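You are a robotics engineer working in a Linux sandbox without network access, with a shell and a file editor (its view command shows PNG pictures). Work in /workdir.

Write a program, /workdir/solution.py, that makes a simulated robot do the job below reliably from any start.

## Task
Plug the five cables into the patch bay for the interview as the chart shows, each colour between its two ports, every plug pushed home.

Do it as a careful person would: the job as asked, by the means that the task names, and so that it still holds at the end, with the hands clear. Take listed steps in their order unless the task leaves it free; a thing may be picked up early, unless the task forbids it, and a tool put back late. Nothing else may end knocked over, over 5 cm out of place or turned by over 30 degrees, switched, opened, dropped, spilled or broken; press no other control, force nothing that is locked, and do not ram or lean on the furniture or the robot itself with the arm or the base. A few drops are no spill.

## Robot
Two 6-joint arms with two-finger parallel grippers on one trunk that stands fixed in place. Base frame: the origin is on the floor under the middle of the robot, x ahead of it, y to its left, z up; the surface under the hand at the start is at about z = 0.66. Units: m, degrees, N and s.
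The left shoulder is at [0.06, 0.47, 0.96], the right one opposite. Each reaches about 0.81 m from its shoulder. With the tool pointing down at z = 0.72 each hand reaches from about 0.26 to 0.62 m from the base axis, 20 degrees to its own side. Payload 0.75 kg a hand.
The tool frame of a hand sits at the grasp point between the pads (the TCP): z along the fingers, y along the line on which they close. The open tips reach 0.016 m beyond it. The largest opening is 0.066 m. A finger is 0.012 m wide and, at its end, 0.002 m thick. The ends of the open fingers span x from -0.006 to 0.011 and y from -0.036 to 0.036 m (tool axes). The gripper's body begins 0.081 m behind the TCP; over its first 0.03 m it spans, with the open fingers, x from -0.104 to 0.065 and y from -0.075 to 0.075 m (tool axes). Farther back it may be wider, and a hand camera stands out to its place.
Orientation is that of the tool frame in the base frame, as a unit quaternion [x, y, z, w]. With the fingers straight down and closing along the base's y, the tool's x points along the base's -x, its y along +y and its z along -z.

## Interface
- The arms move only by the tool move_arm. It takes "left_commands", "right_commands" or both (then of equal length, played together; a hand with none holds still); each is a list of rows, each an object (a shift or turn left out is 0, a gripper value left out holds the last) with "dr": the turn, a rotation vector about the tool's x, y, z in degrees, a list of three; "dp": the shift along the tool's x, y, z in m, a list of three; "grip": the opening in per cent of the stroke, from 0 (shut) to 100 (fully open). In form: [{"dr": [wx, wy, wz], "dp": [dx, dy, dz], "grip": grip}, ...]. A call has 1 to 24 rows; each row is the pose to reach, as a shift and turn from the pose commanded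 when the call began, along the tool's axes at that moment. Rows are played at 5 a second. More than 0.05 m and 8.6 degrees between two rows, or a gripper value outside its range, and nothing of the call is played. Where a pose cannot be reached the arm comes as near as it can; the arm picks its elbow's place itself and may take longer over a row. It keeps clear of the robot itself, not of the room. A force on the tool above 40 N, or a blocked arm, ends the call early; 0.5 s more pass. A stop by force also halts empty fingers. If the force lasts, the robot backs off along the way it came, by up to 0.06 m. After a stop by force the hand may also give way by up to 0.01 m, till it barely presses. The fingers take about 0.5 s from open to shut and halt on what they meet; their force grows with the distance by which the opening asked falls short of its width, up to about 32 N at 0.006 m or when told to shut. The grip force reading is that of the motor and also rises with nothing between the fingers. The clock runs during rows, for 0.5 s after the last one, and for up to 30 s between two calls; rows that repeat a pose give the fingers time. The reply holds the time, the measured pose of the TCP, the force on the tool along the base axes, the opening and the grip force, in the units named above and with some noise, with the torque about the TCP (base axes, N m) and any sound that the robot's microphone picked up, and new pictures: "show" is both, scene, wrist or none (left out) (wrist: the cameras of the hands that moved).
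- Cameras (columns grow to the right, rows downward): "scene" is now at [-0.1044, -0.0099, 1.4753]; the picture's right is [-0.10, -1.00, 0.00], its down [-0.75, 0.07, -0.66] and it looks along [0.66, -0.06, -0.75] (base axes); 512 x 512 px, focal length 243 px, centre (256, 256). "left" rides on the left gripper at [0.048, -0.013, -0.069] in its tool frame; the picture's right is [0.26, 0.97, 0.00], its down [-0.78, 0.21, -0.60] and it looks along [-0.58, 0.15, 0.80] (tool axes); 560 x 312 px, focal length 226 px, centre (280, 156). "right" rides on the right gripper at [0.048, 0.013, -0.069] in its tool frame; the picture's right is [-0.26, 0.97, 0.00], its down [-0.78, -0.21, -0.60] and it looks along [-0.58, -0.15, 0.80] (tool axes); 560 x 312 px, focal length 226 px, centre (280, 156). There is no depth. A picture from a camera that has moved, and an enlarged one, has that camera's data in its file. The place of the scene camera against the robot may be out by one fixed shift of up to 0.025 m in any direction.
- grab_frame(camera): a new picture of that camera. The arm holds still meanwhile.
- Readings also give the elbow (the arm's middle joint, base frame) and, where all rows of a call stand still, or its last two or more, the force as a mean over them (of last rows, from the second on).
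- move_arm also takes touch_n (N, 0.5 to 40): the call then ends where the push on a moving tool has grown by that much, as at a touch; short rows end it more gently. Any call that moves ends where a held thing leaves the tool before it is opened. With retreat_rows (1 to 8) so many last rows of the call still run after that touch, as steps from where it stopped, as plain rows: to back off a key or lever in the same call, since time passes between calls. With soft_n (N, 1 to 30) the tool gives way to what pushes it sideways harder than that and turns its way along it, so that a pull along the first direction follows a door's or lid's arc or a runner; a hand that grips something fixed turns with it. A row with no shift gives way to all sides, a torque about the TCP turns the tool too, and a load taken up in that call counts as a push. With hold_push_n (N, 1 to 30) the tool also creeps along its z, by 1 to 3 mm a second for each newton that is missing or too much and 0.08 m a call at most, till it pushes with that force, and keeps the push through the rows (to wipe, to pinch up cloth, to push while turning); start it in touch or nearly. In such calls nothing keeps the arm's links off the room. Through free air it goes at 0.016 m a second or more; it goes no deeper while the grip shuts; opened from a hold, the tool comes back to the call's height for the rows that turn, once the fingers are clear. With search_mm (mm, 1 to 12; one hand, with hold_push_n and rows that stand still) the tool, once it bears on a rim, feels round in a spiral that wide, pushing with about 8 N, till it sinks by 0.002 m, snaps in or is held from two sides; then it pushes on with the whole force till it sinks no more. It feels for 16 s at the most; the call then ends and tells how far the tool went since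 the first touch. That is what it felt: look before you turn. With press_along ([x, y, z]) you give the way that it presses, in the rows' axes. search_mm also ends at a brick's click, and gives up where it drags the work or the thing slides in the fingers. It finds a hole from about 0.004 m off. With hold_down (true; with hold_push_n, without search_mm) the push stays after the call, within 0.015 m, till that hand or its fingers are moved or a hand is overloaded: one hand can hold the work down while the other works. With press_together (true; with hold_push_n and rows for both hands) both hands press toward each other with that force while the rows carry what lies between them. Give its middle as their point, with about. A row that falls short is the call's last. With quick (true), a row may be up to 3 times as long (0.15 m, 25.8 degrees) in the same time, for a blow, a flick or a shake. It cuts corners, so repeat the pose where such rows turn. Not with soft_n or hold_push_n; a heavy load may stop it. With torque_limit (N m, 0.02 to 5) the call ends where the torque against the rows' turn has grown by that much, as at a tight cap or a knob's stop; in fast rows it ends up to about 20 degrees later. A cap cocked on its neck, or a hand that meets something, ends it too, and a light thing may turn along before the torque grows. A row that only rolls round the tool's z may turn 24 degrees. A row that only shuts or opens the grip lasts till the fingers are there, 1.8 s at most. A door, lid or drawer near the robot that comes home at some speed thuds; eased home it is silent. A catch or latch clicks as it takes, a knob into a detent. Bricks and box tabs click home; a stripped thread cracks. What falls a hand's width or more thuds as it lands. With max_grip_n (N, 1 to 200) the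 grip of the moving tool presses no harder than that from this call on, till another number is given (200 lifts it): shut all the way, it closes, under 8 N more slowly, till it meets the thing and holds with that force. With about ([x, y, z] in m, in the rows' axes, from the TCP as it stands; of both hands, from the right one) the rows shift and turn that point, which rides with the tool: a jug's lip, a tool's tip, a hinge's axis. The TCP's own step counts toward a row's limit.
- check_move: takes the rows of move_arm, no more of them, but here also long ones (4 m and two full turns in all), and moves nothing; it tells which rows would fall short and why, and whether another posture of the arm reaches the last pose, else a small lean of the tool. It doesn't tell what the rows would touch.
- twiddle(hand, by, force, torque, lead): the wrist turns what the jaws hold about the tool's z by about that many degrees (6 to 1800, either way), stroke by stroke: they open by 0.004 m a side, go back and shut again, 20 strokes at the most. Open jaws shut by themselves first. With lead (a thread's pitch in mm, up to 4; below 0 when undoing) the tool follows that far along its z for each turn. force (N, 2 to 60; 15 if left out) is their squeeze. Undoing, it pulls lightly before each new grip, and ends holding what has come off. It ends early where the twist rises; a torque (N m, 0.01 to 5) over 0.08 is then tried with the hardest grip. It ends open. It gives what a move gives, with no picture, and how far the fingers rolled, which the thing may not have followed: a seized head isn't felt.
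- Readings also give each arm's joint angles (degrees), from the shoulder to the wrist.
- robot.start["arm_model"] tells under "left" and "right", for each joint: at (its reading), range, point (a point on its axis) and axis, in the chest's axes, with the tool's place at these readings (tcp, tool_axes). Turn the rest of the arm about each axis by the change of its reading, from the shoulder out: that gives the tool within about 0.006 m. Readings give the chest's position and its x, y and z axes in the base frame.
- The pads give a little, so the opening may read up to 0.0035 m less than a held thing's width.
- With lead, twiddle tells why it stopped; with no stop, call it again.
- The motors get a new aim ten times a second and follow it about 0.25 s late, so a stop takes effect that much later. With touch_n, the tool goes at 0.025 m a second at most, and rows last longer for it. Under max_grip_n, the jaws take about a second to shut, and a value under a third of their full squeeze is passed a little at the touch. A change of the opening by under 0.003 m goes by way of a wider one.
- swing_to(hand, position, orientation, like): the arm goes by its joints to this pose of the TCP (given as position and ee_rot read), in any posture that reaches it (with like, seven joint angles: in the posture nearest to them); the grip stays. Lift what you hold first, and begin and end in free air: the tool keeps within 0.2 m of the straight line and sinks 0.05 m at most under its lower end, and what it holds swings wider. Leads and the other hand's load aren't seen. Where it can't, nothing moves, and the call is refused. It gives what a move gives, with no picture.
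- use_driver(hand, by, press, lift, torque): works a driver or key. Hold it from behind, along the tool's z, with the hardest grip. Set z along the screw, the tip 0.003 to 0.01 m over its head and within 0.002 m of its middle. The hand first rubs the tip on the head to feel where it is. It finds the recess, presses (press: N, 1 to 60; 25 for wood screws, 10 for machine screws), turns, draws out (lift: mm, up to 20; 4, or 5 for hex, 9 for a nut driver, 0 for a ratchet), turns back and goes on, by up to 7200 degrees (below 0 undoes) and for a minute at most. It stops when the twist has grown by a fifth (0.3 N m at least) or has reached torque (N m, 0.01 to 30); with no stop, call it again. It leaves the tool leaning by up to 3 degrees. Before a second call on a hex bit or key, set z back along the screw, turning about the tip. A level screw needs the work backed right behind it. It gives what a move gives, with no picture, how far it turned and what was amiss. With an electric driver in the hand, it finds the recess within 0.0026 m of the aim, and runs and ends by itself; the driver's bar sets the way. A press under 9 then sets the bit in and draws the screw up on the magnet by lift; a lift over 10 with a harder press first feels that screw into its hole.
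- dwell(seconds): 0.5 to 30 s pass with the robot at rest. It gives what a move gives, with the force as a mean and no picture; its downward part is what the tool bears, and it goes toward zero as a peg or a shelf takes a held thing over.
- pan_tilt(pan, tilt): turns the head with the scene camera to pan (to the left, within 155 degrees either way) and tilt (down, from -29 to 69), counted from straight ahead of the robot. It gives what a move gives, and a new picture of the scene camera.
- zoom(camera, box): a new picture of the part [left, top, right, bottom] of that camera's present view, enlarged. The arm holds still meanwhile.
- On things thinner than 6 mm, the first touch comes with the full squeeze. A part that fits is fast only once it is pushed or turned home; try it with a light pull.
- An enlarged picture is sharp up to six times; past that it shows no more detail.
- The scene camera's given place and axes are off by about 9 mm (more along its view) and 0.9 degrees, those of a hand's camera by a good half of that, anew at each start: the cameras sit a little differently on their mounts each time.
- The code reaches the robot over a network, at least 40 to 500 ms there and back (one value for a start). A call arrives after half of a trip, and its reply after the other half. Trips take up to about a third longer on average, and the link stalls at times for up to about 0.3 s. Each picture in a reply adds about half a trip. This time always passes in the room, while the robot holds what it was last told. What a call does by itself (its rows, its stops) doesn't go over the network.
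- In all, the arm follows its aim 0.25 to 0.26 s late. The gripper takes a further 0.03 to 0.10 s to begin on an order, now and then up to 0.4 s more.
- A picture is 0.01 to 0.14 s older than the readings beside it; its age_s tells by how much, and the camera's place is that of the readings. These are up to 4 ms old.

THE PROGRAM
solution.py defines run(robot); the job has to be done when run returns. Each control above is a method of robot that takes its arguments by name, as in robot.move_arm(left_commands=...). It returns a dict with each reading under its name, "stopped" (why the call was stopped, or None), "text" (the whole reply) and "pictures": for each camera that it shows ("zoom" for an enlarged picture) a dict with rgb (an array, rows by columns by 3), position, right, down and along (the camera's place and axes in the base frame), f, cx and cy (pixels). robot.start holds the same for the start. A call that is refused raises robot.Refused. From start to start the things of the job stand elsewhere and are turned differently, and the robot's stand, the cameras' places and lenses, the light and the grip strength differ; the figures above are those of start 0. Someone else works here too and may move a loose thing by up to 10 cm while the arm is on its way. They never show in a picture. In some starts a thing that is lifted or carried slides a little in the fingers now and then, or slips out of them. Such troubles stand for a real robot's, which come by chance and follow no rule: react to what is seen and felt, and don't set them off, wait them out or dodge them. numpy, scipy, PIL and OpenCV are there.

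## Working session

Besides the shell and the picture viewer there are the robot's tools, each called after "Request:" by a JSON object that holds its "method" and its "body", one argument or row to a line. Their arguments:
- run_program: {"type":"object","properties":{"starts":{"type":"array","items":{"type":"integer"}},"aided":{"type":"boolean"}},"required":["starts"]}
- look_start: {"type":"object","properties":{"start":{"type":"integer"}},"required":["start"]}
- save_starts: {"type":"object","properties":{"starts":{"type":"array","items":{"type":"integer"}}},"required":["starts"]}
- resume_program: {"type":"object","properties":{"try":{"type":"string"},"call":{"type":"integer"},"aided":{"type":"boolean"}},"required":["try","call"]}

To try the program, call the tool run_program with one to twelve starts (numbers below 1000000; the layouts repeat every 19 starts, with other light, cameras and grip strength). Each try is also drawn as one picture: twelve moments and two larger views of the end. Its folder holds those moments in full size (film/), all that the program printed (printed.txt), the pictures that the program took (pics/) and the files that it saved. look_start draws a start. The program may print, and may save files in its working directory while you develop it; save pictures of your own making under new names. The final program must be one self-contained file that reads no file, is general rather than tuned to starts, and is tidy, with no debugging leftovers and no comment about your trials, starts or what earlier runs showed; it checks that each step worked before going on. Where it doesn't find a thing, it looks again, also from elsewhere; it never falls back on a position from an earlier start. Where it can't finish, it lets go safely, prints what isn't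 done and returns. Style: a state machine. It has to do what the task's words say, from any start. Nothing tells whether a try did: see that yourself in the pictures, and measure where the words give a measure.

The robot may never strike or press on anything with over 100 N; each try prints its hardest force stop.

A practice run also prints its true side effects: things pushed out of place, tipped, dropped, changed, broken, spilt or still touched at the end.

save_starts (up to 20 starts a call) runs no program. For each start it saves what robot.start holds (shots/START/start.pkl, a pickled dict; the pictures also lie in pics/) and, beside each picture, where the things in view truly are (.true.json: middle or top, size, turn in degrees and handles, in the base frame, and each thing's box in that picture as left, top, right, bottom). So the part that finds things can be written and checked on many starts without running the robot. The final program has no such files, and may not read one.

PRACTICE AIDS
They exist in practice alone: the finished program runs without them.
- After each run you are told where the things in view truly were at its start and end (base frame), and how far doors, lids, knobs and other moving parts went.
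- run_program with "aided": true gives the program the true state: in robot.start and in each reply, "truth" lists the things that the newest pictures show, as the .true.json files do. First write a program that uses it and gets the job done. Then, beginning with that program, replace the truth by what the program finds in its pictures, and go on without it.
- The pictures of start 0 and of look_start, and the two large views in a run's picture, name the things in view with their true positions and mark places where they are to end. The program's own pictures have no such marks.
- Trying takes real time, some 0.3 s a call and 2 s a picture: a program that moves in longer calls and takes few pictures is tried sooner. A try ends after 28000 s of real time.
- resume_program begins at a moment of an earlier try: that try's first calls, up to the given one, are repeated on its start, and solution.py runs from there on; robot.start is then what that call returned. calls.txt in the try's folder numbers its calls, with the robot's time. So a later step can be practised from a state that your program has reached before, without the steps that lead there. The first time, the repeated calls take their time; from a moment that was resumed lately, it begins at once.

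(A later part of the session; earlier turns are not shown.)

Request:
{"method": "run_program", "body": {
  "starts": [212,213,214,215,216,217,218,219,220,221],
  "aided": false
}}

```text
start 212: the program ran to its end; ended at 1033 s after 707 calls; force stops 0; side effects: none; picture: runs/032_start212/film.png
truly, at the start (base frame, m): red patch cable middle [0.347, 0.366, 0.667]; red jack plug middle [0.488, 0.41, 0.671], turned -81.0 degrees; red jack plug middle [0.495, 0.37, 0.671], turned -81.0 degrees; blue patch cable middle [0.36, 0.289, 0.667]; blue jack plug middle [0.501, 0.333, 0.671], turned -81.0 degrees; blue jack plug middle [0.508, 0.293, 0.671], turned -81.0 degrees; yellow patch cable middle [0.373, 0.212, 0.667]; yellow jack plug middle [0.514, 0.256, 0.671], turned -81.0 degrees; yellow jack plug middle [0.52, 0.216, 0.671], turned -81.0 degrees; green patch cable middle [0.456, -0.476, 0.667]; green jack plug middle [0.598, -0.434, 0.671], turned -81.0 degrees; green jack plug middle [0.604, -0.474, 0.671], turned -81.0 degrees; purple patch cable middle [0.468, -0.553, 0.667]; purple jack plug middle [0.609, -0.511, 0.671], turned -81.0 degrees; purple jack plug middle [0.615, -0.551, 0.671], turned -81.0 degrees; patch bay middle [0.565, -0.11, 0.704], turned -90.0 degrees
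truly, at the end (base frame, m): red patch cable middle [0.356, -0.092, 0.689]; red jack plug middle [0.494, -0.077, 0.705], turned 113.0 degrees; red jack plug middle [0.488, -0.149, 0.705], turned 85.0 degrees; blue patch cable middle [0.361, -0.088, 0.686]; blue jack plug middle [0.497, -0.041, 0.705], turned -108.0 degrees; blue jack plug middle [0.491, -0.113, 0.705], turned 86.0 degrees; yellow patch cable middle [0.393, -0.109, 0.68]; yellow jack plug middle [0.5, -0.005, 0.705], turned -94.0 degrees; yellow jack plug middle [0.482, -0.221, 0.705], turned -100.0 degrees; green patch cable middle [0.426, -0.116, 0.699]; green jack plug middle [0.502, 0.031, 0.705], turned -95.0 degrees; green jack plug middle [0.485, -0.185, 0.705], turned -95.0 degrees; purple patch cable middle [0.416, -0.108, 0.698]; purple jack plug middle [0.505, 0.066, 0.705], turned -94.0 degrees; purple jack plug middle [0.479, -0.256, 0.705], turned -95.0 degrees; narrow cable tray middle [0.498, -0.509, 0.666], turned -81.0 degrees
The chart says: MIX purple, MUSIC green, CALLER yellow, GUEST blue, HOST red, TRACK 1 blue, TRACK 2 red, TRACK 3 green, TRACK 4 yellow, PHONES purple
All five cables are plugged in as the chart shows.

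start 213: the program ran to its end; ended at 839 s after 665 calls; force stops 0; side effects: none; picture: runs/032_start213/film.png
truly, at the start (base frame, m): red patch cable middle [0.364, 0.375, 0.667]; red jack plug middle [0.506, 0.414, 0.671], turned -83.0 degrees; red jack plug middle [0.511, 0.374, 0.671], turned -83.0 degrees; blue patch cable middle [0.374, 0.298, 0.667]; blue jack plug middle [0.516, 0.336, 0.671], turned -83.0 degrees; blue jack plug middle [0.521, 0.297, 0.671], turned -83.0 degrees; yellow patch cable middle [0.384, 0.22, 0.667]; yellow jack plug middle [0.526, 0.259, 0.671], turned -83.0 degrees; yellow jack plug middle [0.531, 0.219, 0.671], turned -83.0 degrees; green patch cable middle [0.359, -0.431, 0.667]; green jack plug middle [0.505, -0.412, 0.671], turned -90.0 degrees; green jack plug middle [0.505, -0.452, 0.671], turned -90.0 degrees; purple patch cable middle [0.358, -0.509, 0.667]; purple jack plug middle [0.505, -0.49, 0.671], turned -90.0 degrees; purple jack plug middle [0.504, -0.53, 0.671], turned -90.0 degrees; wide cable tray middle [0.41, 0.302, 0.666], turned -83.0 degrees
truly, at the end (base frame, m): red patch cable middle [0.35, -0.104, 0.684]; red jack plug middle [0.484, -0.088, 0.705], turned 97.0 degrees; red jack plug middle [0.482, -0.16, 0.705], turned 175.0 degrees; blue patch cable middle [0.353, -0.102, 0.682]; blue jack plug middle [0.484, -0.052, 0.705], turned 107.0 degrees; blue jack plug middle [0.483, -0.124, 0.705], turned 89.0 degrees; yellow patch cable middle [0.367, -0.126, 0.678]; yellow jack plug middle [0.48, -0.232, 0.705], turned 103.0 degrees; yellow jack plug middle [0.485, -0.016, 0.705], turned -91.0 degrees; green patch cable middle [0.371, -0.082, 0.686]; green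 jack plug middle [0.486, 0.02, 0.705], turned -77.0 degrees; green jack plug middle [0.481, -0.196, 0.705], turned -91.0 degrees; purple patch cable middle [0.399, -0.104, 0.696]; purple jack plug middle [0.487, 0.056, 0.705], turned -91.0 degrees; purple jack plug middle [0.48, -0.268, 0.705], turned -92.0 degrees; narrow cable tray middle [0.395, -0.47, 0.666], turned -90.0 degrees
The chart says: MIX purple, MUSIC green, CALLER yellow, GUEST blue, HOST red, TRACK 1 blue, TRACK 2 red, TRACK 3 green, TRACK 4 yellow, PHONES purple
Setback in hand_over: the yellow plug is not where it was
All five cables are plugged in as the chart shows.

start 214: the program ran to its end; ended at 1062 s after 674 calls; force stops 0; side effects: none; picture: runs/032_start214/film.png
truly, at the start (base frame, m): red patch cable middle [0.354, 0.398, 0.667]; red jack plug middle [0.502, 0.396, 0.671], turned -99.0 degrees; red jack plug middle [0.496, 0.357, 0.671], turned -99.0 degrees; blue patch cable middle [0.342, 0.321, 0.667]; blue jack plug middle [0.49, 0.319, 0.671], turned -99.0 degrees; blue jack plug middle [0.484, 0.28, 0.671], turned -99.0 degrees; yellow patch cable middle [0.331, 0.244, 0.667]; yellow jack plug middle [0.478, 0.242, 0.671], turned -99.0 degrees; yellow jack plug middle [0.472, 0.202, 0.671], turned -99.0 degrees; green patch cable middle [0.364, -0.447, 0.667]; green jack plug middle [0.511, -0.441, 0.671], turned -95.0 degrees; green jack plug middle [0.508, -0.481, 0.671], turned -95.0 degrees; purple patch cable middle [0.357, -0.525, 0.667]; purple jack plug middle [0.504, -0.519, 0.671], turned -95.0 degrees; purple jack plug middle [0.5, -0.559, 0.671], turned -95.0 degrees; patch bay middle [0.515, -0.11, 0.704], turned -90.0 degrees
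truly, at the end (base frame, m): red patch cable middle [0.313, -0.13, 0.694]; red jack plug middle [0.442, -0.083, 0.705], turned -94.0 degrees; red jack plug middle [0.438, -0.154, 0.705], turned 91.0 degrees; blue patch cable middle [0.312, -0.091, 0.682]; blue jack plug middle [0.444, -0.047, 0.705], turned 91.0 degrees; blue jack plug middle [0.44, -0.119, 0.705], turned 87.0 degrees; yellow patch cable middle [0.343, -0.117, 0.681]; yellow jack plug middle [0.446, -0.011, 0.705], turned -93.0 degrees; yellow jack plug middle [0.433, -0.226, 0.705], turned -105.0 degrees; green patch cable middle [0.387, -0.117, 0.706]; green jack plug middle [0.449, 0.025, 0.705], turned -93.0 degrees; green jack plug middle [0.435, -0.19, 0.705], turned -93.0 degrees; purple patch cable middle [0.362, -0.093, 0.702]; purple jack plug middle [0.451, 0.061, 0.705], turned -174.0 degrees; purple jack plug middle [0.431, -0.262, 0.705], turned -94.0 degrees; narrow cable tray middle [0.396, -0.49, 0.666], turned -95.0 degrees
The chart says: MIX purple, MUSIC green, CALLER yellow, GUEST blue, HOST red, TRACK 1 blue, TRACK 2 red, TRACK 3 green, TRACK 4 yellow, PHONES purple
All five cables are plugged in as the chart shows.

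start 215: the program ran to its end; ended at 934 s after 663 calls; force stops 0; side effects: none; picture: runs/032_start215/film.png
truly, at the start (base frame, m): red patch cable middle [0.412, 0.405, 0.667]; red jack plug middle [0.559, 0.42, 0.671], turned -92.0 degrees; red jack plug middle [0.558, 0.38, 0.671], turned -92.0 degrees; blue patch cable middle [0.41, 0.327, 0.667]; blue jack plug middle [0.557, 0.342, 0.671], turned -92.0 degrees; blue jack plug middle [0.555, 0.302, 0.671], turned -92.0 degrees; yellow patch cable middle [0.407, 0.249, 0.667]; yellow jack plug middle [0.554, 0.264, 0.671], turned -92.0 degrees; yellow jack plug middle [0.553, 0.224, 0.671], turned -92.0 degrees; green patch cable middle [0.406, -0.438, 0.667]; purple patch cable middle [0.413, -0.516, 0.667]; wide cable tray middle [0.446, 0.326, 0.666], turned -92.0 degrees; patch bay middle [0.515, -0.06, 0.704], turned -90.0 degrees
truly, at the end (base frame, m): red patch cable middle [0.292, -0.073, 0.684]; red jack plug middle [0.433, -0.116, 0.705], turned 140.0 degrees; red jack plug middle [0.432, -0.044, 0.705], turned -89.0 degrees; blue patch cable middle [0.297, -0.057, 0.678]; blue jack plug middle [0.432, -0.008, 0.705], turned -89.0 degrees; blue jack plug middle [0.432, -0.08, 0.705], turned -90.0 degrees; yellow patch cable middle [0.335, -0.082, 0.679]; yellow jack plug middle [0.431, 0.028, 0.705], turned -89.0 degrees; yellow jack plug middle [0.434, -0.188, 0.705], turned -95.0 degrees; green patch cable middle [0.326, -0.045, 0.693]; green jack plug middle [0.431, 0.064, 0.705], turned -89.0 degrees; green jack plug middle [0.433, -0.152, 0.705], turned -90.0 degrees; purple patch cable middle [0.352, -0.06, 0.699]; purple jack plug middle [0.43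, 0.1, 0.705], turned -108.0 degrees; purple jack plug middle [0.434, -0.224, 0.705], turned -90.0 degrees; narrow cable tray middle [0.449, -0.474, 0.666], turned -85.0 degrees
The chart says: MIX purple, MUSIC green, CALLER yellow, GUEST blue, HOST red, TRACK 1 blue, TRACK 2 red, TRACK 3 green, TRACK 4 yellow, PHONES purple
Setback in tug: no hand can take the purple plug or its cable
All five cables are plugged in as the chart shows.

start 216: the program ran to its end; ended at 849 s after 675 calls; force stops 0; side effects: none; picture: runs/032_start216/film.png
truly, at the start (base frame, m): red patch cable middle [0.33, 0.352, 0.667]; red jack plug middle [0.477, 0.37, 0.671], turned -91.0 degrees; red jack plug middle [0.476, 0.33, 0.671], turned -91.0 degrees; blue patch cable middle [0.33, 0.274, 0.667]; blue jack plug middle [0.476, 0.292, 0.671], turned -91.0 degrees; blue jack plug middle [0.476, 0.252, 0.671], turned -91.0 degrees; yellow patch cable middle [0.329, 0.196, 0.667]; yellow jack plug middle [0.475, 0.214, 0.671], turned -91.0 degrees; yellow jack plug middle [0.475, 0.174, 0.671], turned -91.0 degrees; green patch cable middle [0.322, -0.438, 0.667]; green jack plug middle [0.47, -0.448, 0.671], turned -101.0 degrees; green jack plug middle [0.462, -0.487, 0.671], turned -101.0 degrees; purple patch cable middle [0.307, -0.515, 0.667]; purple jack plug middle [0.454, -0.524, 0.671], turned -101.0 degrees; purple jack plug middle [0.446, -0.564, 0.671], turned -101.0 degrees; patch bay middle [0.515, -0.11, 0.704], turned -90.0 degrees
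truly, at the end (base frame, m): red patch cable middle [0.304, -0.098, 0.684]; red jack plug middle [0.43, -0.092, 0.705], turned 101.0 degrees; red jack plug middle [0.431, -0.164, 0.705], turned -102.0 degrees; blue patch cable middle [0.298, -0.096, 0.687]; blue jack plug middle [0.43, -0.056, 0.705], turned 99.0 degrees; blue jack plug middle [0.43, -0.128, 0.705], turned 90.0 degrees; yellow patch cable middle [0.33, -0.126, 0.678]; yellow jack plug middle [0.43, -0.021, 0.705], turned -89.0 degrees; yellow jack plug middle [0.431, -0.236, 0.705], turned -94.0 degrees; green patch cable middle [0.319, -0.084, 0.685]; green jack plug middle [0.43, 0.016, 0.705], turned -90.0 degrees; green jack plug middle [0.431, -0.2, 0.705], turned -90.0 degrees; purple patch cable middle [0.333, -0.112, 0.691]; purple jack plug middle [0.43, 0.051, 0.705], turned -91.0 degrees; purple jack plug middle [0.431, -0.272, 0.705], turned -91.0 degrees; narrow cable tray middle [0.351, -0.485, 0.666], turned -102.0 degrees
The chart says: MIX purple, MUSIC green, CALLER yellow, GUEST blue, HOST red, TRACK 1 blue, TRACK 2 red, TRACK 3 green, TRACK 4 yellow, PHONES purple
All five cables are plugged in as the chart shows.

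start 217: the program ran to its end; ended at 1034 s after 717 calls; force stops 0; side effects: none; picture: runs/032_start217/film.png
truly, at the start (base frame, m): red patch cable middle [0.417, 0.39, 0.667]; red jack plug middle [0.562, 0.418, 0.671], turned -87.0 degrees; blue patch cable middle [0.421, 0.312, 0.667]; blue jack plug middle [0.569, 0.3, 0.671], turned -87.0 degrees; yellow patch cable middle [0.426, 0.234, 0.667]; yellow jack plug middle [0.571, 0.262, 0.671], turned -87.0 degrees; yellow jack plug middle [0.573, 0.222, 0.671], turned -87.0 degrees; green patch cable middle [0.432, -0.426, 0.667]; green jack plug middle [0.578, -0.402, 0.671], turned -88.0 degrees; purple patch cable middle [0.435, -0.504, 0.667]; wide cable tray middle [0.458, 0.314, 0.666], turned -87.0 degrees; patch bay middle [0.565, -0.11, 0.704], turned -90.0 degrees; narrow cable tray middle [0.47, -0.464, 0.666], turned -88.0 degrees
truly, at the end (base frame, m): red patch cable middle [0.348, -0.106, 0.679]; red jack plug middle [0.485, -0.086, 0.705], turned -174.0 degrees; red jack plug middle [0.483, -0.157, 0.705], turned 16.0 degrees; blue patch cable middle [0.361, -0.099, 0.682]; blue jack plug middle [0.486, -0.05, 0.705], turned 94.0 degrees; blue jack plug middle [0.484, -0.121, 0.705], turned 88.0 degrees; yellow patch cable middle [0.38, -0.12, 0.682]; yellow jack plug middle [0.488, -0.014, 0.705], turned -91.0 degrees; yellow jack plug middle [0.481, -0.229, 0.705], turned -92.0 degrees; green patch cable middle [0.371, -0.084, 0.689]; green jack plug middle [0.489, 0.022, 0.705], turned -92.0 degrees; green jack plug middle [0.482, -0.193, 0.705], turned -92.0 degrees; purple patch cable middle [0.429, -0.128, 0.708]; purple jack plug middle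 [0.49, 0.058, 0.705], turned -120.0 degrees; purple jack plug middle [0.479, -0.265, 0.705], turned -92.0 degrees; narrow cable tray middle [0.47, -0.464, 0.666], turned -88.0 degrees
The chart says: MIX purple, MUSIC green, CALLER yellow, GUEST blue, HOST red, TRACK 1 blue, TRACK 2 red, TRACK 3 green, TRACK 4 yellow, PHONES purple
All five cables are plugged in as the chart shows.

start 218: the program ran to its end; ended at 826 s after 618 calls; force stops 0; side effects: none; picture: runs/032_start218/film.png
truly, at the start (base frame, m): red patch cable middle [0.315, 0.397, 0.667]; red jack plug middle [0.46, 0.425, 0.671], turned -87.0 degrees; red jack plug middle [0.463, 0.385, 0.671], turned -87.0 degrees; blue patch cable middle [0.32, 0.319, 0.667]; blue jack plug middle [0.465, 0.347, 0.671], turned -87.0 degrees; blue jack plug middle [0.467, 0.307, 0.671], turned -87.0 degrees; yellow patch cable middle [0.324, 0.242, 0.667]; yellow jack plug middle [0.469, 0.269, 0.671], turned -87.0 degrees; yellow jack plug middle [0.471, 0.229, 0.671], turned -87.0 degrees; green patch cable middle [0.336, -0.393, 0.667]; green jack plug middle [0.482, -0.37, 0.671], turned -89.0 degrees; green jack plug middle [0.483, -0.41, 0.671], turned -89.0 degrees; purple patch cable middle [0.338, -0.471, 0.667]; purple jack plug middle [0.483, -0.448, 0.671], turned -89.0 degrees; purple jack plug middle [0.484, -0.488, 0.671], turned -89.0 degrees; patch bay middle [0.515, -0.06, 0.704], turned -90.0 degrees
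truly, at the end (base frame, m): red patch cable middle [0.293, -0.085, 0.687]; red jack plug middle [0.433, -0.044, 0.705], turned -89.0 degrees; red jack plug middle [0.433, -0.115, 0.705], turned 105.0 degrees; blue patch cable middle [0.295, -0.046, 0.681]; blue jack plug middle [0.432, -0.008, 0.705], turned -89.0 degrees; blue jack plug middle [0.433, -0.079, 0.705], turned -90.0 degrees; yellow patch cable middle [0.331, -0.078, 0.683]; yellow jack plug middle [0.432, 0.028, 0.705], turned -89.0 degrees; yellow jack plug middle [0.434, -0.187, 0.705], turned -97.0 degrees; green patch cable middle [0.324, -0.043, 0.692]; green jack plug middle [0.432, 0.064, 0.705], turned -89.0 degrees; green jack plug middle [0.433, -0.151, 0.705], turned -90.0 degrees; purple patch cable middle [0.363, -0.09, 0.703]; purple jack plug middle [0.431, 0.101, 0.705], turned -63.0 degrees; purple jack plug middle [0.434, -0.223, 0.705], turned -90.0 degrees; narrow cable tray middle [0.373, -0.431, 0.666], turned -89.0 degrees
The chart says: MIX purple, MUSIC green, CALLER yellow, GUEST blue, HOST red, TRACK 1 blue, TRACK 2 red, TRACK 3 green, TRACK 4 yellow, PHONES purple
All five cables are plugged in as the chart shows.

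start 219: the program ran to its end; ended at 1032 s after 676 calls; force stops 0; side effects: none; picture: runs/032_start219/film.png
truly, at the start (base frame, m): red patch cable middle [0.373, 0.371, 0.667]; red jack plug middle [0.514, 0.416, 0.671], turned -80.0 degrees; red jack plug middle [0.52, 0.376, 0.671], turned -80.0 degrees; blue patch cable middle [0.386, 0.295, 0.667]; yellow patch cable middle [0.399, 0.218, 0.667]; yellow jack plug middle [0.54, 0.262, 0.671], turned -80.0 degrees; yellow jack plug middle [0.546, 0.222, 0.671], turned -80.0 degrees; green patch cable middle [0.39, -0.447, 0.667]; green jack plug middle [0.53, -0.401, 0.671], turned -79.0 degrees; green jack plug middle [0.537, -0.44, 0.671], turned -79.0 degrees; purple patch cable middle [0.404, -0.524, 0.667]; purple jack plug middle [0.544, -0.477, 0.671], turned -79.0 degrees; purple jack plug middle [0.552, -0.517, 0.671], turned -79.0 degrees; patch bay middle [0.565, -0.11, 0.704], turned -90.0 degrees; narrow cable tray middle [0.433, -0.479, 0.666], turned -79.0 degrees; wide cable tray middle [0.421, 0.301, 0.666], turned -80.0 degrees
truly, at the end (base frame, m): red patch cable middle [0.362, -0.091, 0.683]; red jack plug middle [0.495, -0.079, 0.705], turned 94.0 degrees; red jack plug middle [0.489, -0.151, 0.705], turned 86.0 degrees; blue patch cable middle [0.362, -0.087, 0.68]; blue jack plug middle [0.498, -0.043, 0.705], turned 95.0 degrees; blue jack plug middle [0.492, -0.115, 0.705], turned -97.0 degrees; yellow patch cable middle [0.387, -0.111, 0.681]; yellow jack plug middle [0.501, -0.008, 0.705], turned -94.0 degrees; yellow jack plug middle [0.484, -0.223, 0.705], turned -95.0 degrees; green patch cable middle [0.385, -0.067, 0.685]; green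 jack plug middle [0.503, 0.028, 0.705], turned -91.0 degrees; green jack plug middle [0.487, -0.187, 0.705], turned -95.0 degrees; purple patch cable middle [0.413, -0.088, 0.697]; purple jack plug middle [0.506, 0.064, 0.705], turned 98.0 degrees; purple jack plug middle [0.481, -0.259, 0.705], turned -95.0 degrees; narrow cable tray middle [0.434, -0.479, 0.666], turned -79.0 degrees
The chart says: MIX purple, MUSIC green, CALLER yellow, GUEST blue, HOST red, TRACK 1 blue, TRACK 2 red, TRACK 3 green, TRACK 4 yellow, PHONES purple
All five cables are plugged in as the chart shows.

start 220: the program ran to its end; ended at 1015 s after 625 calls; force stops 0; side effects: none; picture: runs/032_start220/film.png
truly, at the start (base frame, m): red patch cable middle [0.334, 0.484, 0.667]; red jack plug middle [0.48, 0.509, 0.671], turned -88.0 degrees; red jack plug middle [0.481, 0.469, 0.671], turned -88.0 degrees; blue patch cable middle [0.336, 0.406, 0.667]; blue jack plug middle [0.482, 0.431, 0.671], turned -88.0 degrees; blue jack plug middle [0.483, 0.391, 0.671], turned -88.0 degrees; yellow patch cable middle [0.339, 0.329, 0.667]; yellow jack plug middle [0.485, 0.353, 0.671], turned -88.0 degrees; yellow jack plug middle [0.486, 0.313, 0.671], turned -88.0 degrees; green patch cable middle [0.418, -0.341, 0.667]; green jack plug middle [0.557, -0.391, 0.671], turned -102.0 degrees; purple patch cable middle [0.402, -0.417, 0.667]; purple jack plug middle [0.549, -0.428, 0.671], turned -102.0 degrees; purple jack plug middle [0.541, -0.468, 0.671], turned -102.0 degrees; wide cable tray middle [0.373, 0.408, 0.666], turned -88.0 degrees; patch bay middle [0.515, -0.01, 0.704], turned -90.0 degrees
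truly, at the end (base frame, m): red patch cable middle [0.302, 0.006, 0.686]; red jack plug middle [0.438, 0.014, 0.705], turned -92.0 degrees; red jack plug middle [0.435, -0.058, 0.705], turned -92.0 degrees; blue patch cable middle [0.3, 0.014, 0.686]; blue jack plug middle [0.439, 0.049, 0.705], turned -92.0 degrees; blue jack plug middle [0.437, -0.022, 0.705], turned 87.0 degrees; yellow patch cable middle [0.332, -0.016, 0.683]; yellow jack plug middle [0.441, 0.085, 0.705], turned -92.0 degrees; yellow jack plug middle [0.433, -0.13, 0.705], turned -93.0 degrees; green patch cable middle [0.323, 0.015, 0.696]; green jack plug middle [0.442, 0.121, 0.705], turned -92.0 degrees; green jack plug middle [0.434, -0.094, 0.705], turned -92.0 degrees; purple patch cable middle [0.351, -0.001, 0.701]; purple jack plug middle [0.443, 0.157, 0.705], turned -91.0 degrees; purple jack plug middle [0.432, -0.166, 0.705], turned -93.0 degrees; wide cable tray middle [0.374, 0.407, 0.666], turned -88.0 degrees
The chart says: MIX purple, MUSIC green, CALLER yellow, GUEST blue, HOST red, TRACK 1 blue, TRACK 2 red, TRACK 3 green, TRACK 4 yellow, PHONES purple
All five cables are plugged in as the chart shows.

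start 221: the program ran to its end; ended at 848 s after 690 calls; force stops 0; side effects: none; picture: runs/032_start221/film.png
truly, at the start (base frame, m): red patch cable middle [0.335, 0.346, 0.667]; red jack plug middle [0.482, 0.361, 0.671], turned -92.0 degrees; red jack plug middle [0.48, 0.321, 0.671], turned -92.0 degrees; blue patch cable middle [0.332, 0.268, 0.667]; blue jack plug middle [0.479, 0.283, 0.671], turned -92.0 degrees; blue jack plug middle [0.478, 0.243, 0.671], turned -92.0 degrees; yellow patch cable middle [0.329, 0.19, 0.667]; yellow jack plug middle [0.476, 0.205, 0.671], turned -92.0 degrees; yellow jack plug middle [0.475, 0.165, 0.671], turned -92.0 degrees; green patch cable middle [0.323, -0.453, 0.667]; green jack plug middle [0.471, -0.452, 0.671], turned -97.0 degrees; green jack plug middle [0.466, -0.492, 0.671], turned -97.0 degrees; purple patch cable middle [0.313, -0.531, 0.667]; purple jack plug middle [0.461, -0.529, 0.671], turned -97.0 degrees; purple jack plug middle [0.456, -0.569, 0.671], turned -97.0 degrees; patch bay middle [0.515, -0.11, 0.704], turned -90.0 degrees
truly, at the end (base frame, m): red patch cable middle [0.307, -0.09, 0.683]; red jack plug middle [0.441, -0.082, 0.705], turned 92.0 degrees; red jack plug middle [0.437, -0.154, 0.705], turned 87.0 degrees; blue patch cable middle [0.306, -0.09, 0.678]; blue jack plug middle [0.443, -0.046, 0.705], turned -93.0 degrees; blue jack plug middle [0.439, -0.118, 0.705], turned -94.0 degrees; yellow patch cable middle [0.338, -0.112, 0.681]; yellow jack plug middle [0.446, -0.01, 0.705], turned -93.0 degrees; yellow jack plug middle [0.433, -0.226, 0.705], turned -98.0 degrees; green patch cable middle [0.329, -0.074, 0.686]; green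 jack plug middle [0.448, 0.026, 0.705], turned -92.0 degrees; green jack plug middle [0.435, -0.19, 0.705], turned -94.0 degrees; purple patch cable middle [0.356, -0.095, 0.696]; purple jack plug middle [0.45, 0.061, 0.705], turned -92.0 degrees; purple jack plug middle [0.431, -0.262, 0.705], turned -94.0 degrees; narrow cable tray middle [0.355, -0.497, 0.666], turned -97.0 degrees
The chart says: MIX purple, MUSIC green, CALLER yellow, GUEST blue, HOST red, TRACK 1 blue, TRACK 2 red, TRACK 3 green, TRACK 4 yellow, PHONES purple
Setback in pick: something is in the fingers' way to the blue plug
All five cables are plugged in as the chart shows.
```

Request:
{"method": "run_program", "body": {
  "starts": [222,223,224,225,226,227,228,229,230],
  "aided": false
}}

```text
start 222: the program ran to its end; ended at 883 s after 611 calls; force stops 0; side effects: none; picture: runs/033_start222/film.png
truly, at the start (base frame, m): red patch cable middle [0.323, 0.468, 0.667]; red jack plug middle [0.466, 0.505, 0.671], turned -83.0 degrees; red jack plug middle [0.471, 0.465, 0.671], turned -83.0 degrees; blue patch cable middle [0.332, 0.391, 0.667]; blue jack plug middle [0.475, 0.428, 0.671], turned -83.0 degrees; blue jack plug middle [0.479, 0.388, 0.671], turned -83.0 degrees; yellow patch cable middle [0.341, 0.314, 0.667]; yellow jack plug middle [0.484, 0.35, 0.671], turned -83.0 degrees; yellow jack plug middle [0.488, 0.31, 0.671], turned -83.0 degrees; green patch cable middle [0.401, -0.34, 0.667]; green jack plug middle [0.544, -0.301, 0.671], turned -82.0 degrees; green jack plug middle [0.549, -0.34, 0.671], turned -82.0 degrees; purple patch cable middle [0.412, -0.418, 0.667]; purple jack plug middle [0.554, -0.378, 0.671], turned -82.0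 degrees; purple jack plug middle [0.56, -0.418, 0.671], turned -82.0 degrees; paperback book middle [0.428, -0.782, 0.967], turned -85.0 degrees
truly, at the end (base frame, m): red patch cable middle [0.301, 0.001, 0.687]; red jack plug middle [0.434, 0.008, 0.705], turned -90.0 degrees; red jack plug middle [0.434, -0.064, 0.705], turned -91.0 degrees; blue patch cable middle [0.297, -0.001, 0.685]; blue jack plug middle [0.435, 0.044, 0.705], turned -90.0 degrees; blue jack plug middle [0.434, -0.028, 0.705], turned 89.0 degrees; yellow patch cable middle [0.327, -0.027, 0.683]; yellow jack plug middle [0.435, 0.08, 0.705], turned -90.0 degrees; yellow jack plug middle [0.434, -0.136, 0.705], turned -91.0 degrees; green patch cable middle [0.318, 0.007, 0.693]; green jack plug middle [0.435, 0.116, 0.705], turned -90.0 degrees; green jack plug middle [0.434, -0.1, 0.705], turned -90.0 degrees; purple patch cable middle [0.367, -0.041, 0.705]; purple jack plug middle [0.435, 0.152, 0.705], turned 157.0 degrees; purple jack plug middle [0.434, -0.172, 0.705], turned -91.0 degrees; wide cable tray middle [0.368, 0.395, 0.666], turned -83.0 degrees
The chart says: MIX purple, MUSIC green, CALLER yellow, GUEST blue, HOST red, TRACK 1 blue, TRACK 2 red, TRACK 3 green, TRACK 4 yellow, PHONES purple
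All five cables are plugged in as the chart shows.

start 223: the program ran to its end; ended at 864 s after 676 calls; force stops 0; side effects: none; picture: runs/033_start223/film.png
truly, at the start (base frame, m): red patch cable middle [0.377, 0.398, 0.667]; red jack plug middle [0.525, 0.394, 0.671], turned -99.0 degrees; blue patch cable middle [0.364, 0.321, 0.667]; blue jack plug middle [0.512, 0.317, 0.671], turned -99.0 degrees; blue jack plug middle [0.505, 0.277, 0.671], turned -99.0 degrees; yellow patch cable middle [0.352, 0.244, 0.667]; yellow jack plug middle [0.499, 0.24, 0.671], turned -99.0 degrees; yellow jack plug middle [0.493, 0.2, 0.671], turned -99.0 degrees; green patch cable middle [0.391, -0.462, 0.667]; purple patch cable middle [0.4, -0.539, 0.667]; purple jack plug middle [0.543, -0.504, 0.671], turned -84.0 degrees; purple jack plug middle [0.547, -0.544, 0.671], turned -84.0 degrees; patch bay middle [0.565, -0.11, 0.704], turned -90.0 degrees; wide cable tray middle [0.4, 0.315, 0.666], turned -99.0 degrees; narrow cable tray middle [0.432, -0.497, 0.666], turned -84.0 degrees
truly, at the end (base frame, m): red patch cable middle [0.352, -0.113, 0.684]; red jack plug middle [0.484, -0.089, 0.705], turned 99.0 degrees; red jack plug middle [0.482, -0.161, 0.705], turned 112.0 degrees; blue patch cable middle [0.353, -0.109, 0.681]; blue jack plug middle [0.484, -0.053, 0.705], turned 109.0 degrees; blue jack plug middle [0.483, -0.125, 0.705], turned 89.0 degrees; yellow patch cable middle [0.381, -0.128, 0.68]; yellow jack plug middle [0.485, -0.017, 0.705], turned -114.0 degrees; yellow jack plug middle [0.481, -0.233, 0.705], turned -95.0 degrees; green patch cable middle [0.38, -0.085, 0.685]; green jack plug middle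 [0.485, 0.019, 0.705], turned -91.0 degrees; green jack plug middle [0.481, -0.197, 0.705], turned -91.0 degrees; purple patch cable middle [0.396, -0.103, 0.692]; purple jack plug middle [0.486, 0.055, 0.705], turned -90.0 degrees; purple jack plug middle [0.48, -0.269, 0.705], turned -92.0 degrees; narrow cable tray middle [0.432, -0.497, 0.666], turned -84.0 degrees
The chart says: MIX purple, MUSIC green, CALLER yellow, GUEST blue, HOST red, TRACK 1 blue, TRACK 2 red, TRACK 3 green, TRACK 4 yellow, PHONES purple
All five cables are plugged in as the chart shows.

start 224: the program ran to its end; ended at 842 s after 694 calls; force stops 0; side effects: none; picture: runs/033_start224/film.png
truly, at the start (base frame, m): red patch cable middle [0.438, 0.374, 0.667]; red jack plug middle [0.586, 0.365, 0.671], turned -102.0 degrees; red jack plug middle [0.578, 0.326, 0.671], turned -102.0 degrees; blue patch cable middle [0.423, 0.298, 0.667]; blue jack plug middle [0.57, 0.289, 0.671], turned -102.0 degrees; blue jack plug middle [0.562, 0.249, 0.671], turned -102.0 degrees; yellow patch cable middle [0.407, 0.222, 0.667]; yellow jack plug middle [0.555, 0.212, 0.671], turned -102.0 degrees; yellow jack plug middle [0.547, 0.173, 0.671], turned -102.0 degrees; green patch cable middle [0.451, -0.427, 0.667]; green jack plug middle [0.596, -0.398, 0.671], turned -87.0 degrees; green jack plug middle [0.599, -0.438, 0.671], turned -87.0 degrees; purple patch cable middle [0.456, -0.505, 0.667]; purple jack plug middle [0.601, -0.476, 0.671], turned -87.0 degrees; purple jack plug middle [0.603, -0.516, 0.671], turned -87.0 degrees; patch bay middle [0.565, -0.11, 0.704], turned -90.0 degrees
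truly, at the end (base frame, m): red patch cable middle [0.349, -0.124, 0.692]; red jack plug middle [0.486, -0.094, 0.705], turned 91.0 degrees; red jack plug middle [0.487, -0.166, 0.705], turned -123.0 degrees; blue patch cable middle [0.349, -0.098, 0.681]; blue jack plug middle [0.486, -0.058, 0.705], turned -89.0 degrees; blue jack plug middle [0.487, -0.13, 0.705], turned -94.0 degrees; yellow patch cable middle [0.386, -0.135, 0.679]; yellow jack plug middle [0.485, -0.022, 0.705], turned -89.0 degrees; yellow jack plug middle [0.488, -0.238, 0.705], turned -92.0 degrees; green patch cable middle [0.366, -0.096, 0.689]; green jack plug middle [0.485, 0.014, 0.705], turned -89.0 degrees; green jack plug middle [0.488, -0.201, 0.705], turned -90.0 degrees; purple patch cable middle [0.413, -0.14, 0.703]; purple jack plug middle [0.484, 0.05, 0.705], turned 91.0 degrees; purple jack plug middle [0.489, -0.273, 0.705], turned -90.0 degrees; narrow cable tray middle [0.49, -0.464, 0.666], turned -87.0 degrees
The chart says: MIX purple, MUSIC green, CALLER yellow, GUEST blue, HOST red, TRACK 1 blue, TRACK 2 red, TRACK 3 green, TRACK 4 yellow, PHONES purple
All five cables are plugged in as the chart shows.

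start 225: the program ran to its end; ended at 944 s after 693 calls; force stops 0; side effects: none; picture: runs/033_start225/film.png
truly, at the start (base frame, m): red patch cable middle [0.421, 0.395, 0.667]; red jack plug middle [0.565, 0.428, 0.671], turned -85.0 degrees; red jack plug middle [0.568, 0.388, 0.671], turned -85.0 degrees; blue patch cable middle [0.427, 0.317, 0.667]; blue jack plug middle [0.571, 0.35, 0.671], turned -85.0 degrees; blue jack plug middle [0.575, 0.31, 0.671], turned -85.0 degrees; yellow patch cable middle [0.434, 0.24, 0.667]; yellow jack plug middle [0.578, 0.272, 0.671], turned -85.0 degrees; yellow jack plug middle [0.582, 0.232, 0.671], turned -85.0 degrees; green patch cable middle [0.392, -0.447, 0.667]; green jack plug middle [0.54, -0.447, 0.671], turned -98.0 degrees; purple patch cable middle [0.382, -0.525, 0.667]; purple jack plug middle [0.529, -0.525, 0.671], turned -98.0 degrees; purple jack plug middle [0.524, -0.564, 0.671], turned -98.0 degrees; wide cable tray middle [0.464, 0.321, 0.666], turned -85.0 degrees; patch bay middle [0.565, -0.11, 0.704], turned -90.0 degrees
truly, at the end (base frame, m): red patch cable middle [0.35, -0.103, 0.681]; red jack plug middle [0.483, -0.092, 0.705], turned 133.0 degrees; red jack plug middle [0.483, -0.164, 0.705], turned 72.0 degrees; blue patch cable middle [0.351, -0.099, 0.681]; blue jack plug middle [0.483, -0.056, 0.705], turned 100.0 degrees; blue jack plug middle [0.483, -0.128, 0.705], turned 90.0 degrees; yellow patch cable middle [0.372, -0.13, 0.681]; yellow jack plug middle [0.483, -0.02, 0.705], turned -89.0 degrees; yellow jack plug middle [0.484, -0.236, 0.705], turned -90.0 degrees; green patch cable middle [0.364, -0.094, 0.685]; green jack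 plug middle [0.483, 0.016, 0.705], turned -90.0 degrees; green jack plug middle [0.484, -0.2, 0.705], turned -90.0 degrees; purple patch cable middle [0.394, -0.108, 0.696]; purple jack plug middle [0.483, 0.052, 0.705], turned -89.0 degrees; purple jack plug middle [0.484, -0.272, 0.705], turned -90.0 degrees; narrow cable tray middle [0.424, -0.491, 0.666], turned -98.0 degrees
The chart says: MIX purple, MUSIC green, CALLER yellow, GUEST blue, HOST red, TRACK 1 blue, TRACK 2 red, TRACK 3 green, TRACK 4 yellow, PHONES purple
All five cables are plugged in as the chart shows.

start 226: the program ran to its end; ended at 900 s after 710 calls; force stops 0; side effects: none; picture: runs/033_start226/film.png
truly, at the start (base frame, m): red patch cable middle [0.354, 0.338, 0.667]; red jack plug middle [0.5, 0.358, 0.671], turned -90.0 degrees; red jack plug middle [0.5, 0.318, 0.671], turned -90.0 degrees; blue patch cable middle [0.354, 0.26, 0.667]; blue jack plug middle [0.5, 0.28, 0.671], turned -90.0 degrees; blue jack plug middle [0.5, 0.24, 0.671], turned -90.0 degrees; yellow patch cable middle [0.354, 0.182, 0.667]; yellow jack plug middle [0.5, 0.202, 0.671], turned -90.0 degrees; yellow jack plug middle [0.5, 0.162, 0.671], turned -90.0 degrees; green patch cable middle [0.415, -0.428, 0.667]; green jack plug middle [0.561, -0.41, 0.671], turned -91.0 degrees; green jack plug middle [0.561, -0.45, 0.671], turned -91.0 degrees; purple patch cable middle [0.414, -0.506, 0.667]; purple jack plug middle [0.56, -0.488, 0.671], turned -91.0 degrees; purple jack plug middle [0.56, -0.528, 0.671], turned -91.0 degrees; patch bay middle [0.565, -0.11, 0.704], turned -90.0 degrees
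truly, at the end (base frame, m): red patch cable middle [0.349, -0.097, 0.687]; red jack plug middle [0.481, -0.163, 0.705], turned 89.0 degrees; red jack plug middle [0.482, -0.091, 0.705], turned 92.0 degrees; blue patch cable middle [0.347, -0.091, 0.677]; blue jack plug middle [0.482, -0.055, 0.705], turned 104.0 degrees; blue jack plug middle [0.481, -0.127, 0.705], turned -101.0 degrees; yellow patch cable middle [0.384, -0.127, 0.682]; yellow jack plug middle [0.482, -0.019, 0.705], turned 128.0 degrees; yellow jack plug middle [0.481, -0.235, 0.705], turned -95.0 degrees; green patch cable middle [0.363, -0.094, 0.688]; green jack plug middle [0.482, 0.017, 0.705], turned -90.0 degrees; green jack plug middle [0.481, -0.199, 0.705], turned -91.0 degrees; purple patch cable middle [0.395, -0.109, 0.7]; purple jack plug middle [0.483, 0.053, 0.705], turned -92.0 degrees; purple jack plug middle [0.48, -0.271, 0.705], turned -91.0 degrees; narrow cable tray middle [0.451, -0.468, 0.666], turned -91.0 degrees
The chart says: MIX purple, MUSIC green, CALLER yellow, GUEST blue, HOST red, TRACK 1 blue, TRACK 2 red, TRACK 3 green, TRACK 4 yellow, PHONES purple
All five cables are plugged in as the chart shows.

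start 227: the program ran to its end; ended at 1052 s after 632 calls; force stops 0; side effects: none; picture: runs/033_start227/film.png
truly, at the start (base frame, m): red patch cable middle [0.407, 0.354, 0.667]; red jack plug middle [0.553, 0.371, 0.671], turned -91.0 degrees; red jack plug middle [0.553, 0.331, 0.671], turned -91.0 degrees; blue patch cable middle [0.405, 0.276, 0.667]; blue jack plug middle [0.552, 0.293, 0.671], turned -91.0 degrees; blue jack plug middle [0.551, 0.253, 0.671], turned -91.0 degrees; yellow patch cable middle [0.403, 0.199, 0.667]; yellow jack plug middle [0.55, 0.215, 0.671], turned -91.0 degrees; yellow jack plug middle [0.549, 0.175, 0.671], turned -91.0 degrees; green patch cable middle [0.342, -0.454, 0.667]; green jack plug middle [0.485, -0.416, 0.671], turned -83.0 degrees; green jack plug middle [0.49, -0.456, 0.671], turned -83.0 degrees; purple patch cable middle [0.352, -0.531, 0.667]; purple jack plug middle [0.494, -0.493, 0.671], turned -83.0 degrees; purple jack plug middle [0.499, -0.533, 0.671], turned -83.0 degrees; patch bay middle [0.515, -0.11, 0.704], turned -90.0 degrees
truly, at the end (base frame, m): red patch cable middle [0.301, -0.101, 0.689]; red jack plug middle [0.438, -0.083, 0.705], turned -93.0 degrees; red jack plug middle [0.435, -0.155, 0.705], turned -111.0 degrees; blue patch cable middle [0.303, -0.091, 0.679]; blue jack plug middle [0.44, -0.047, 0.705], turned -92.0 degrees; blue jack plug middle [0.436, -0.119, 0.705], turned -93.0 degrees; yellow patch cable middle [0.335, -0.114, 0.682]; yellow jack plug middle [0.441, -0.011, 0.705], turned -92.0 degrees; yellow jack plug middle [0.431, -0.226, 0.705], turned -104.0 degrees; green patch cable middle [0.332, -0.076, 0.691];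 green jack plug middle [0.443, 0.025, 0.705], turned -86.0 degrees; green jack plug middle [0.433, -0.19, 0.705], turned -93.0 degrees; purple patch cable middle [0.359, -0.096, 0.698]; purple jack plug middle [0.445, 0.061, 0.705], turned -106.0 degrees; purple jack plug middle [0.43, -0.262, 0.705], turned -93.0 degrees; narrow cable tray middle [0.384, -0.488, 0.666], turned -83.0 degrees
The chart says: MIX purple, MUSIC green, CALLER yellow, GUEST blue, HOST red, TRACK 1 blue, TRACK 2 red, TRACK 3 green, TRACK 4 yellow, PHONES purple
All five cables are plugged in as the chart shows.

start 228: the program ran to its end; ended at 1446 s after 867 calls; force stops 0; side effects: none; picture: runs/033_start228/film.png
truly, at the start (base frame, m): red patch cable middle [0.359, 0.361, 0.667]; red jack plug middle [0.502, 0.4, 0.671], turned -83.0 degrees; red jack plug middle [0.507, 0.36, 0.671], turned -83.0 degrees; blue patch cable middle [0.369, 0.283, 0.667]; blue jack plug middle [0.512, 0.322, 0.671], turned -83.0 degrees; blue jack plug middle [0.517, 0.283, 0.671], turned -83.0 degrees; yellow patch cable middle [0.379, 0.206, 0.667]; yellow jack plug middle [0.522, 0.245, 0.671], turned -83.0 degrees; yellow jack plug middle [0.527, 0.205, 0.671], turned -83.0 degrees; green patch cable middle [0.411, -0.474, 0.667]; green jack plug middle [0.557, -0.5, 0.671], turned -92.0 degrees; purple patch cable middle [0.408, -0.552, 0.667]; purple jack plug middle [0.555, -0.538, 0.671], turned -92.0 degrees; purple jack plug middle [0.554, -0.578, 0.671], turned -92.0 degrees; wide cable tray middle [0.405, 0.288, 0.666], turned -83.0 degrees; patch bay middle [0.565, -0.11, 0.704], turned -90.0 degrees
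truly, at the end (base frame, m): red patch cable middle [0.354, -0.139, 0.69]; red jack plug middle [0.485, -0.087, 0.705], turned 106.0 degrees; red jack plug middle [0.483, -0.159, 0.705], turned 88.0 degrees; blue patch cable middle [0.358, -0.114, 0.683]; blue jack plug middle [0.486, -0.051, 0.705], turned 97.0 degrees; blue jack plug middle [0.484, -0.123, 0.705], turned 89.0 degrees; yellow patch cable middle [0.387, -0.123, 0.68]; yellow jack plug middle [0.487, -0.015, 0.705], turned -111.0 degrees; yellow jack plug middle [0.481, -0.23, 0.705], turned -97.0 degrees; green patch cable middle [0.413, -0.133, 0.709]; green jack plug middle [0.488, 0.021, 0.705], turned -109.0 degrees; green jack plug middle [0.482, -0.195, 0.705], turned -92.0 degrees; purple patch cable middle [0.414, -0.12, 0.705]; purple jack plug middle [0.489, 0.057, 0.705], turned -88.0 degrees; purple jack plug middle [0.48, -0.266, 0.705], turned -92.0 degrees; narrow cable tray middle [0.308, -0.421, 0.666], turned -118.0 degrees
The chart says: MIX purple, MUSIC green, CALLER yellow, GUEST blue, HOST red, TRACK 1 blue, TRACK 2 red, TRACK 3 green, TRACK 4 yellow, PHONES purple
Setback in pick: the fingers did not close on the green plug
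Setback in pick: something is in the fingers' way to the green plug
Setback in pick: the fingers did not close on the green plug
Setback in tug: the fingers did not close on the green cable
Setback in pick: the fingers did not close on the green plug
Setback in pick: the fingers did not close on the green plug
Setback in pick: the fingers did not close on the green plug
All five cables are plugged in as the chart shows.

start 229: the program ran to its end; ended at 980 s after 744 calls; force stops 0; side effects: none; picture: runs/033_start229/film.png
truly, at the start (base frame, m): red patch cable middle [0.411, 0.369, 0.667]; red jack plug middle [0.557, 0.351, 0.671], turned -89.0 degrees; blue patch cable middle [0.411, 0.292, 0.667]; blue jack plug middle [0.558, 0.313, 0.671], turned -89.0 degrees; blue jack plug middle [0.558, 0.273, 0.671], turned -89.0 degrees; yellow patch cable middle [0.412, 0.214, 0.667]; yellow jack plug middle [0.559, 0.235, 0.671], turned -89.0 degrees; yellow jack plug middle [0.559, 0.195, 0.671], turned -89.0 degrees; green patch cable middle [0.425, -0.454, 0.667]; green jack plug middle [0.568, -0.49, 0.671], turned -96.0 degrees; purple patch cable middle [0.416, -0.531, 0.667]; purple jack plug middle [0.564, -0.527, 0.671], turned -96.0 degrees; purple jack plug middle [0.559, -0.567, 0.671], turned -96.0 degrees; patch bay middle [0.565, -0.11, 0.704], turned -90.0 degrees; wide cable tray middle [0.448, 0.292, 0.666], turned -89.0 degrees; narrow cable tray middle [0.456, -0.497, 0.666], turned -96.0 degrees
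truly, at the end (base frame, m): red patch cable middle [0.354, -0.087, 0.68]; red jack plug middle [0.49, -0.08, 0.705], turned 104.0 degrees; red jack plug middle [0.485, -0.152, 0.705], turned -92.0 degrees; blue patch cable middle [0.355, -0.088, 0.681]; blue jack plug middle [0.492, -0.044, 0.705], turned 107.0 degrees; blue jack plug middle [0.488, -0.116, 0.705], turned -99.0 degrees; yellow patch cable middle [0.389, -0.113, 0.679]; yellow jack plug middle [0.494, -0.008, 0.705], turned -93.0 degrees; yellow jack plug middle [0.481, -0.224, 0.705], turned -95.0 degrees; green patch cable middle [0.377, -0.074, 0.688]; green jack plug middle [0.496, 0.027, 0.705], turned -93.0 degrees; green jack plug middle [0.483, -0.188, 0.705], turned -94.0 degrees; purple patch cable middle [0.412, -0.118, 0.7]; purple jack plug middle [0.497, 0.063, 0.705], turned -92.0 degrees; purple jack plug middle [0.479, -0.26, 0.705], turned -94.0 degrees; narrow cable tray middle [0.455, -0.499, 0.666], turned -97.0 degrees
The chart says: MIX purple, MUSIC green, CALLER yellow, GUEST blue, HOST red, TRACK 1 blue, TRACK 2 red, TRACK 3 green, TRACK 4 yellow, PHONES purple
Setback in pick: the fingers did not close on the green plug
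Setback in insert: the left camera does not find the port
Setback in insert: the left camera does not find the port
All five cables are plugged in as the chart shows.

start 230: the program ran to its end; ended at 818 s after 715 calls; force stops 0; side effects: none; picture: runs/033_start230/film.png
truly, at the start (base frame, m): red patch cable middle [0.403, 0.376, 0.667]; red jack plug middle [0.551, 0.377, 0.671], turned -98.0 degrees; red jack plug middle [0.546, 0.337, 0.671], turned -98.0 degrees; blue patch cable middle [0.393, 0.299, 0.667]; blue jack plug middle [0.54, 0.299, 0.671], turned -98.0 degrees; blue jack plug middle [0.535, 0.26, 0.671], turned -98.0 degrees; yellow patch cable middle [0.382, 0.222, 0.667]; yellow jack plug middle [0.53, 0.222, 0.671], turned -98.0 degrees; yellow jack plug middle [0.524, 0.182, 0.671], turned -98.0 degrees; green patch cable middle [0.392, -0.462, 0.667]; green jack plug middle [0.539, -0.463, 0.671], turned -98.0 degrees; green jack plug middle [0.534, -0.503, 0.671], turned -98.0 degrees; purple patch cable middle [0.381, -0.54, 0.667]; purple jack plug middle [0.529, -0.54, 0.671], turned -98.0 degrees; purple jack plug middle [0.523, -0.58, 0.671], turned -98.0 degrees; patch bay middle [0.565, -0.11, 0.704], turned -90.0 degrees
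truly, at the end (base frame, m): red patch cable middle [0.349, -0.124, 0.691]; red jack plug middle [0.482, -0.091, 0.705], turned 108.0 degrees; red jack plug middle [0.481, -0.163, 0.705], turned 90.0 degrees; blue patch cable middle [0.353, -0.114, 0.682]; blue jack plug middle [0.482, -0.055, 0.705], turned 104.0 degrees; blue jack plug middle [0.482, -0.127, 0.705], turned -91.0 degrees; yellow patch cable middle [0.385, -0.128, 0.68]; yellow jack plug middle [0.482, -0.019, 0.705], turned -111.0 degrees; yellow jack plug middle [0.481, -0.234, 0.705], turned -98.0 degrees; green patch cable middle [0.365, -0.091, 0.684]; green jack plug middle [0.483, 0.017, 0.705], turned -90.0 degrees; green jack plug middle [0.481, -0.199, 0.705], turned -91.0 degrees; purple patch cable middle [0.395, -0.105, 0.693]; purple jack plug middle [0.483, 0.053, 0.705], turned -90.0 degrees; purple jack plug middle [0.481, -0.27, 0.705], turned -91.0 degrees; narrow cable tray middle [0.422, -0.506, 0.666], turned -98.0 degrees
The chart says: MIX purple, MUSIC green, CALLER yellow, GUEST blue, HOST red, TRACK 1 blue, TRACK 2 red, TRACK 3 green, TRACK 4 yellow, PHONES purple
All five cables are plugged in as the chart shows.
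```

```bash
cd /workdir; ls runs/033_start228 runs/033_start228/film; ls runs/033_start228/pics | wc -l; cat runs/033_start228/printed.txt; cmp solution.py final_031.py && echo same
```

```text
runs/033_start228:
calls.txt
film
film.png
pics
printed.txt
solution.py

runs/033_start228/film:
00_0s.png
01_43s.png
02_92s.png
03_132s.png
04_211s.png
05_327s.png
06_511s.png
07_667s.png
08_827s.png
09_967s.png
10_1193s.png
11_1446s.png
466
The chart says: MIX purple, MUSIC green, CALLER yellow, GUEST blue, HOST red, TRACK 1 blue, TRACK 2 red, TRACK 3 green, TRACK 4 yellow, PHONES purple
Setback in pick: the fingers did not close on the green plug
Setback in pick: something is in the fingers' way to the green plug
Setback in pick: the fingers did not close on the green plug
Setback in tug: the fingers did not close on the green cable
Setback in pick: the fingers did not close on the green plug
Setback in pick: the fingers did not close on the green plug
Setback in pick: the fingers did not close on the green plug
All five cables are plugged in as the chart shows.
same
```

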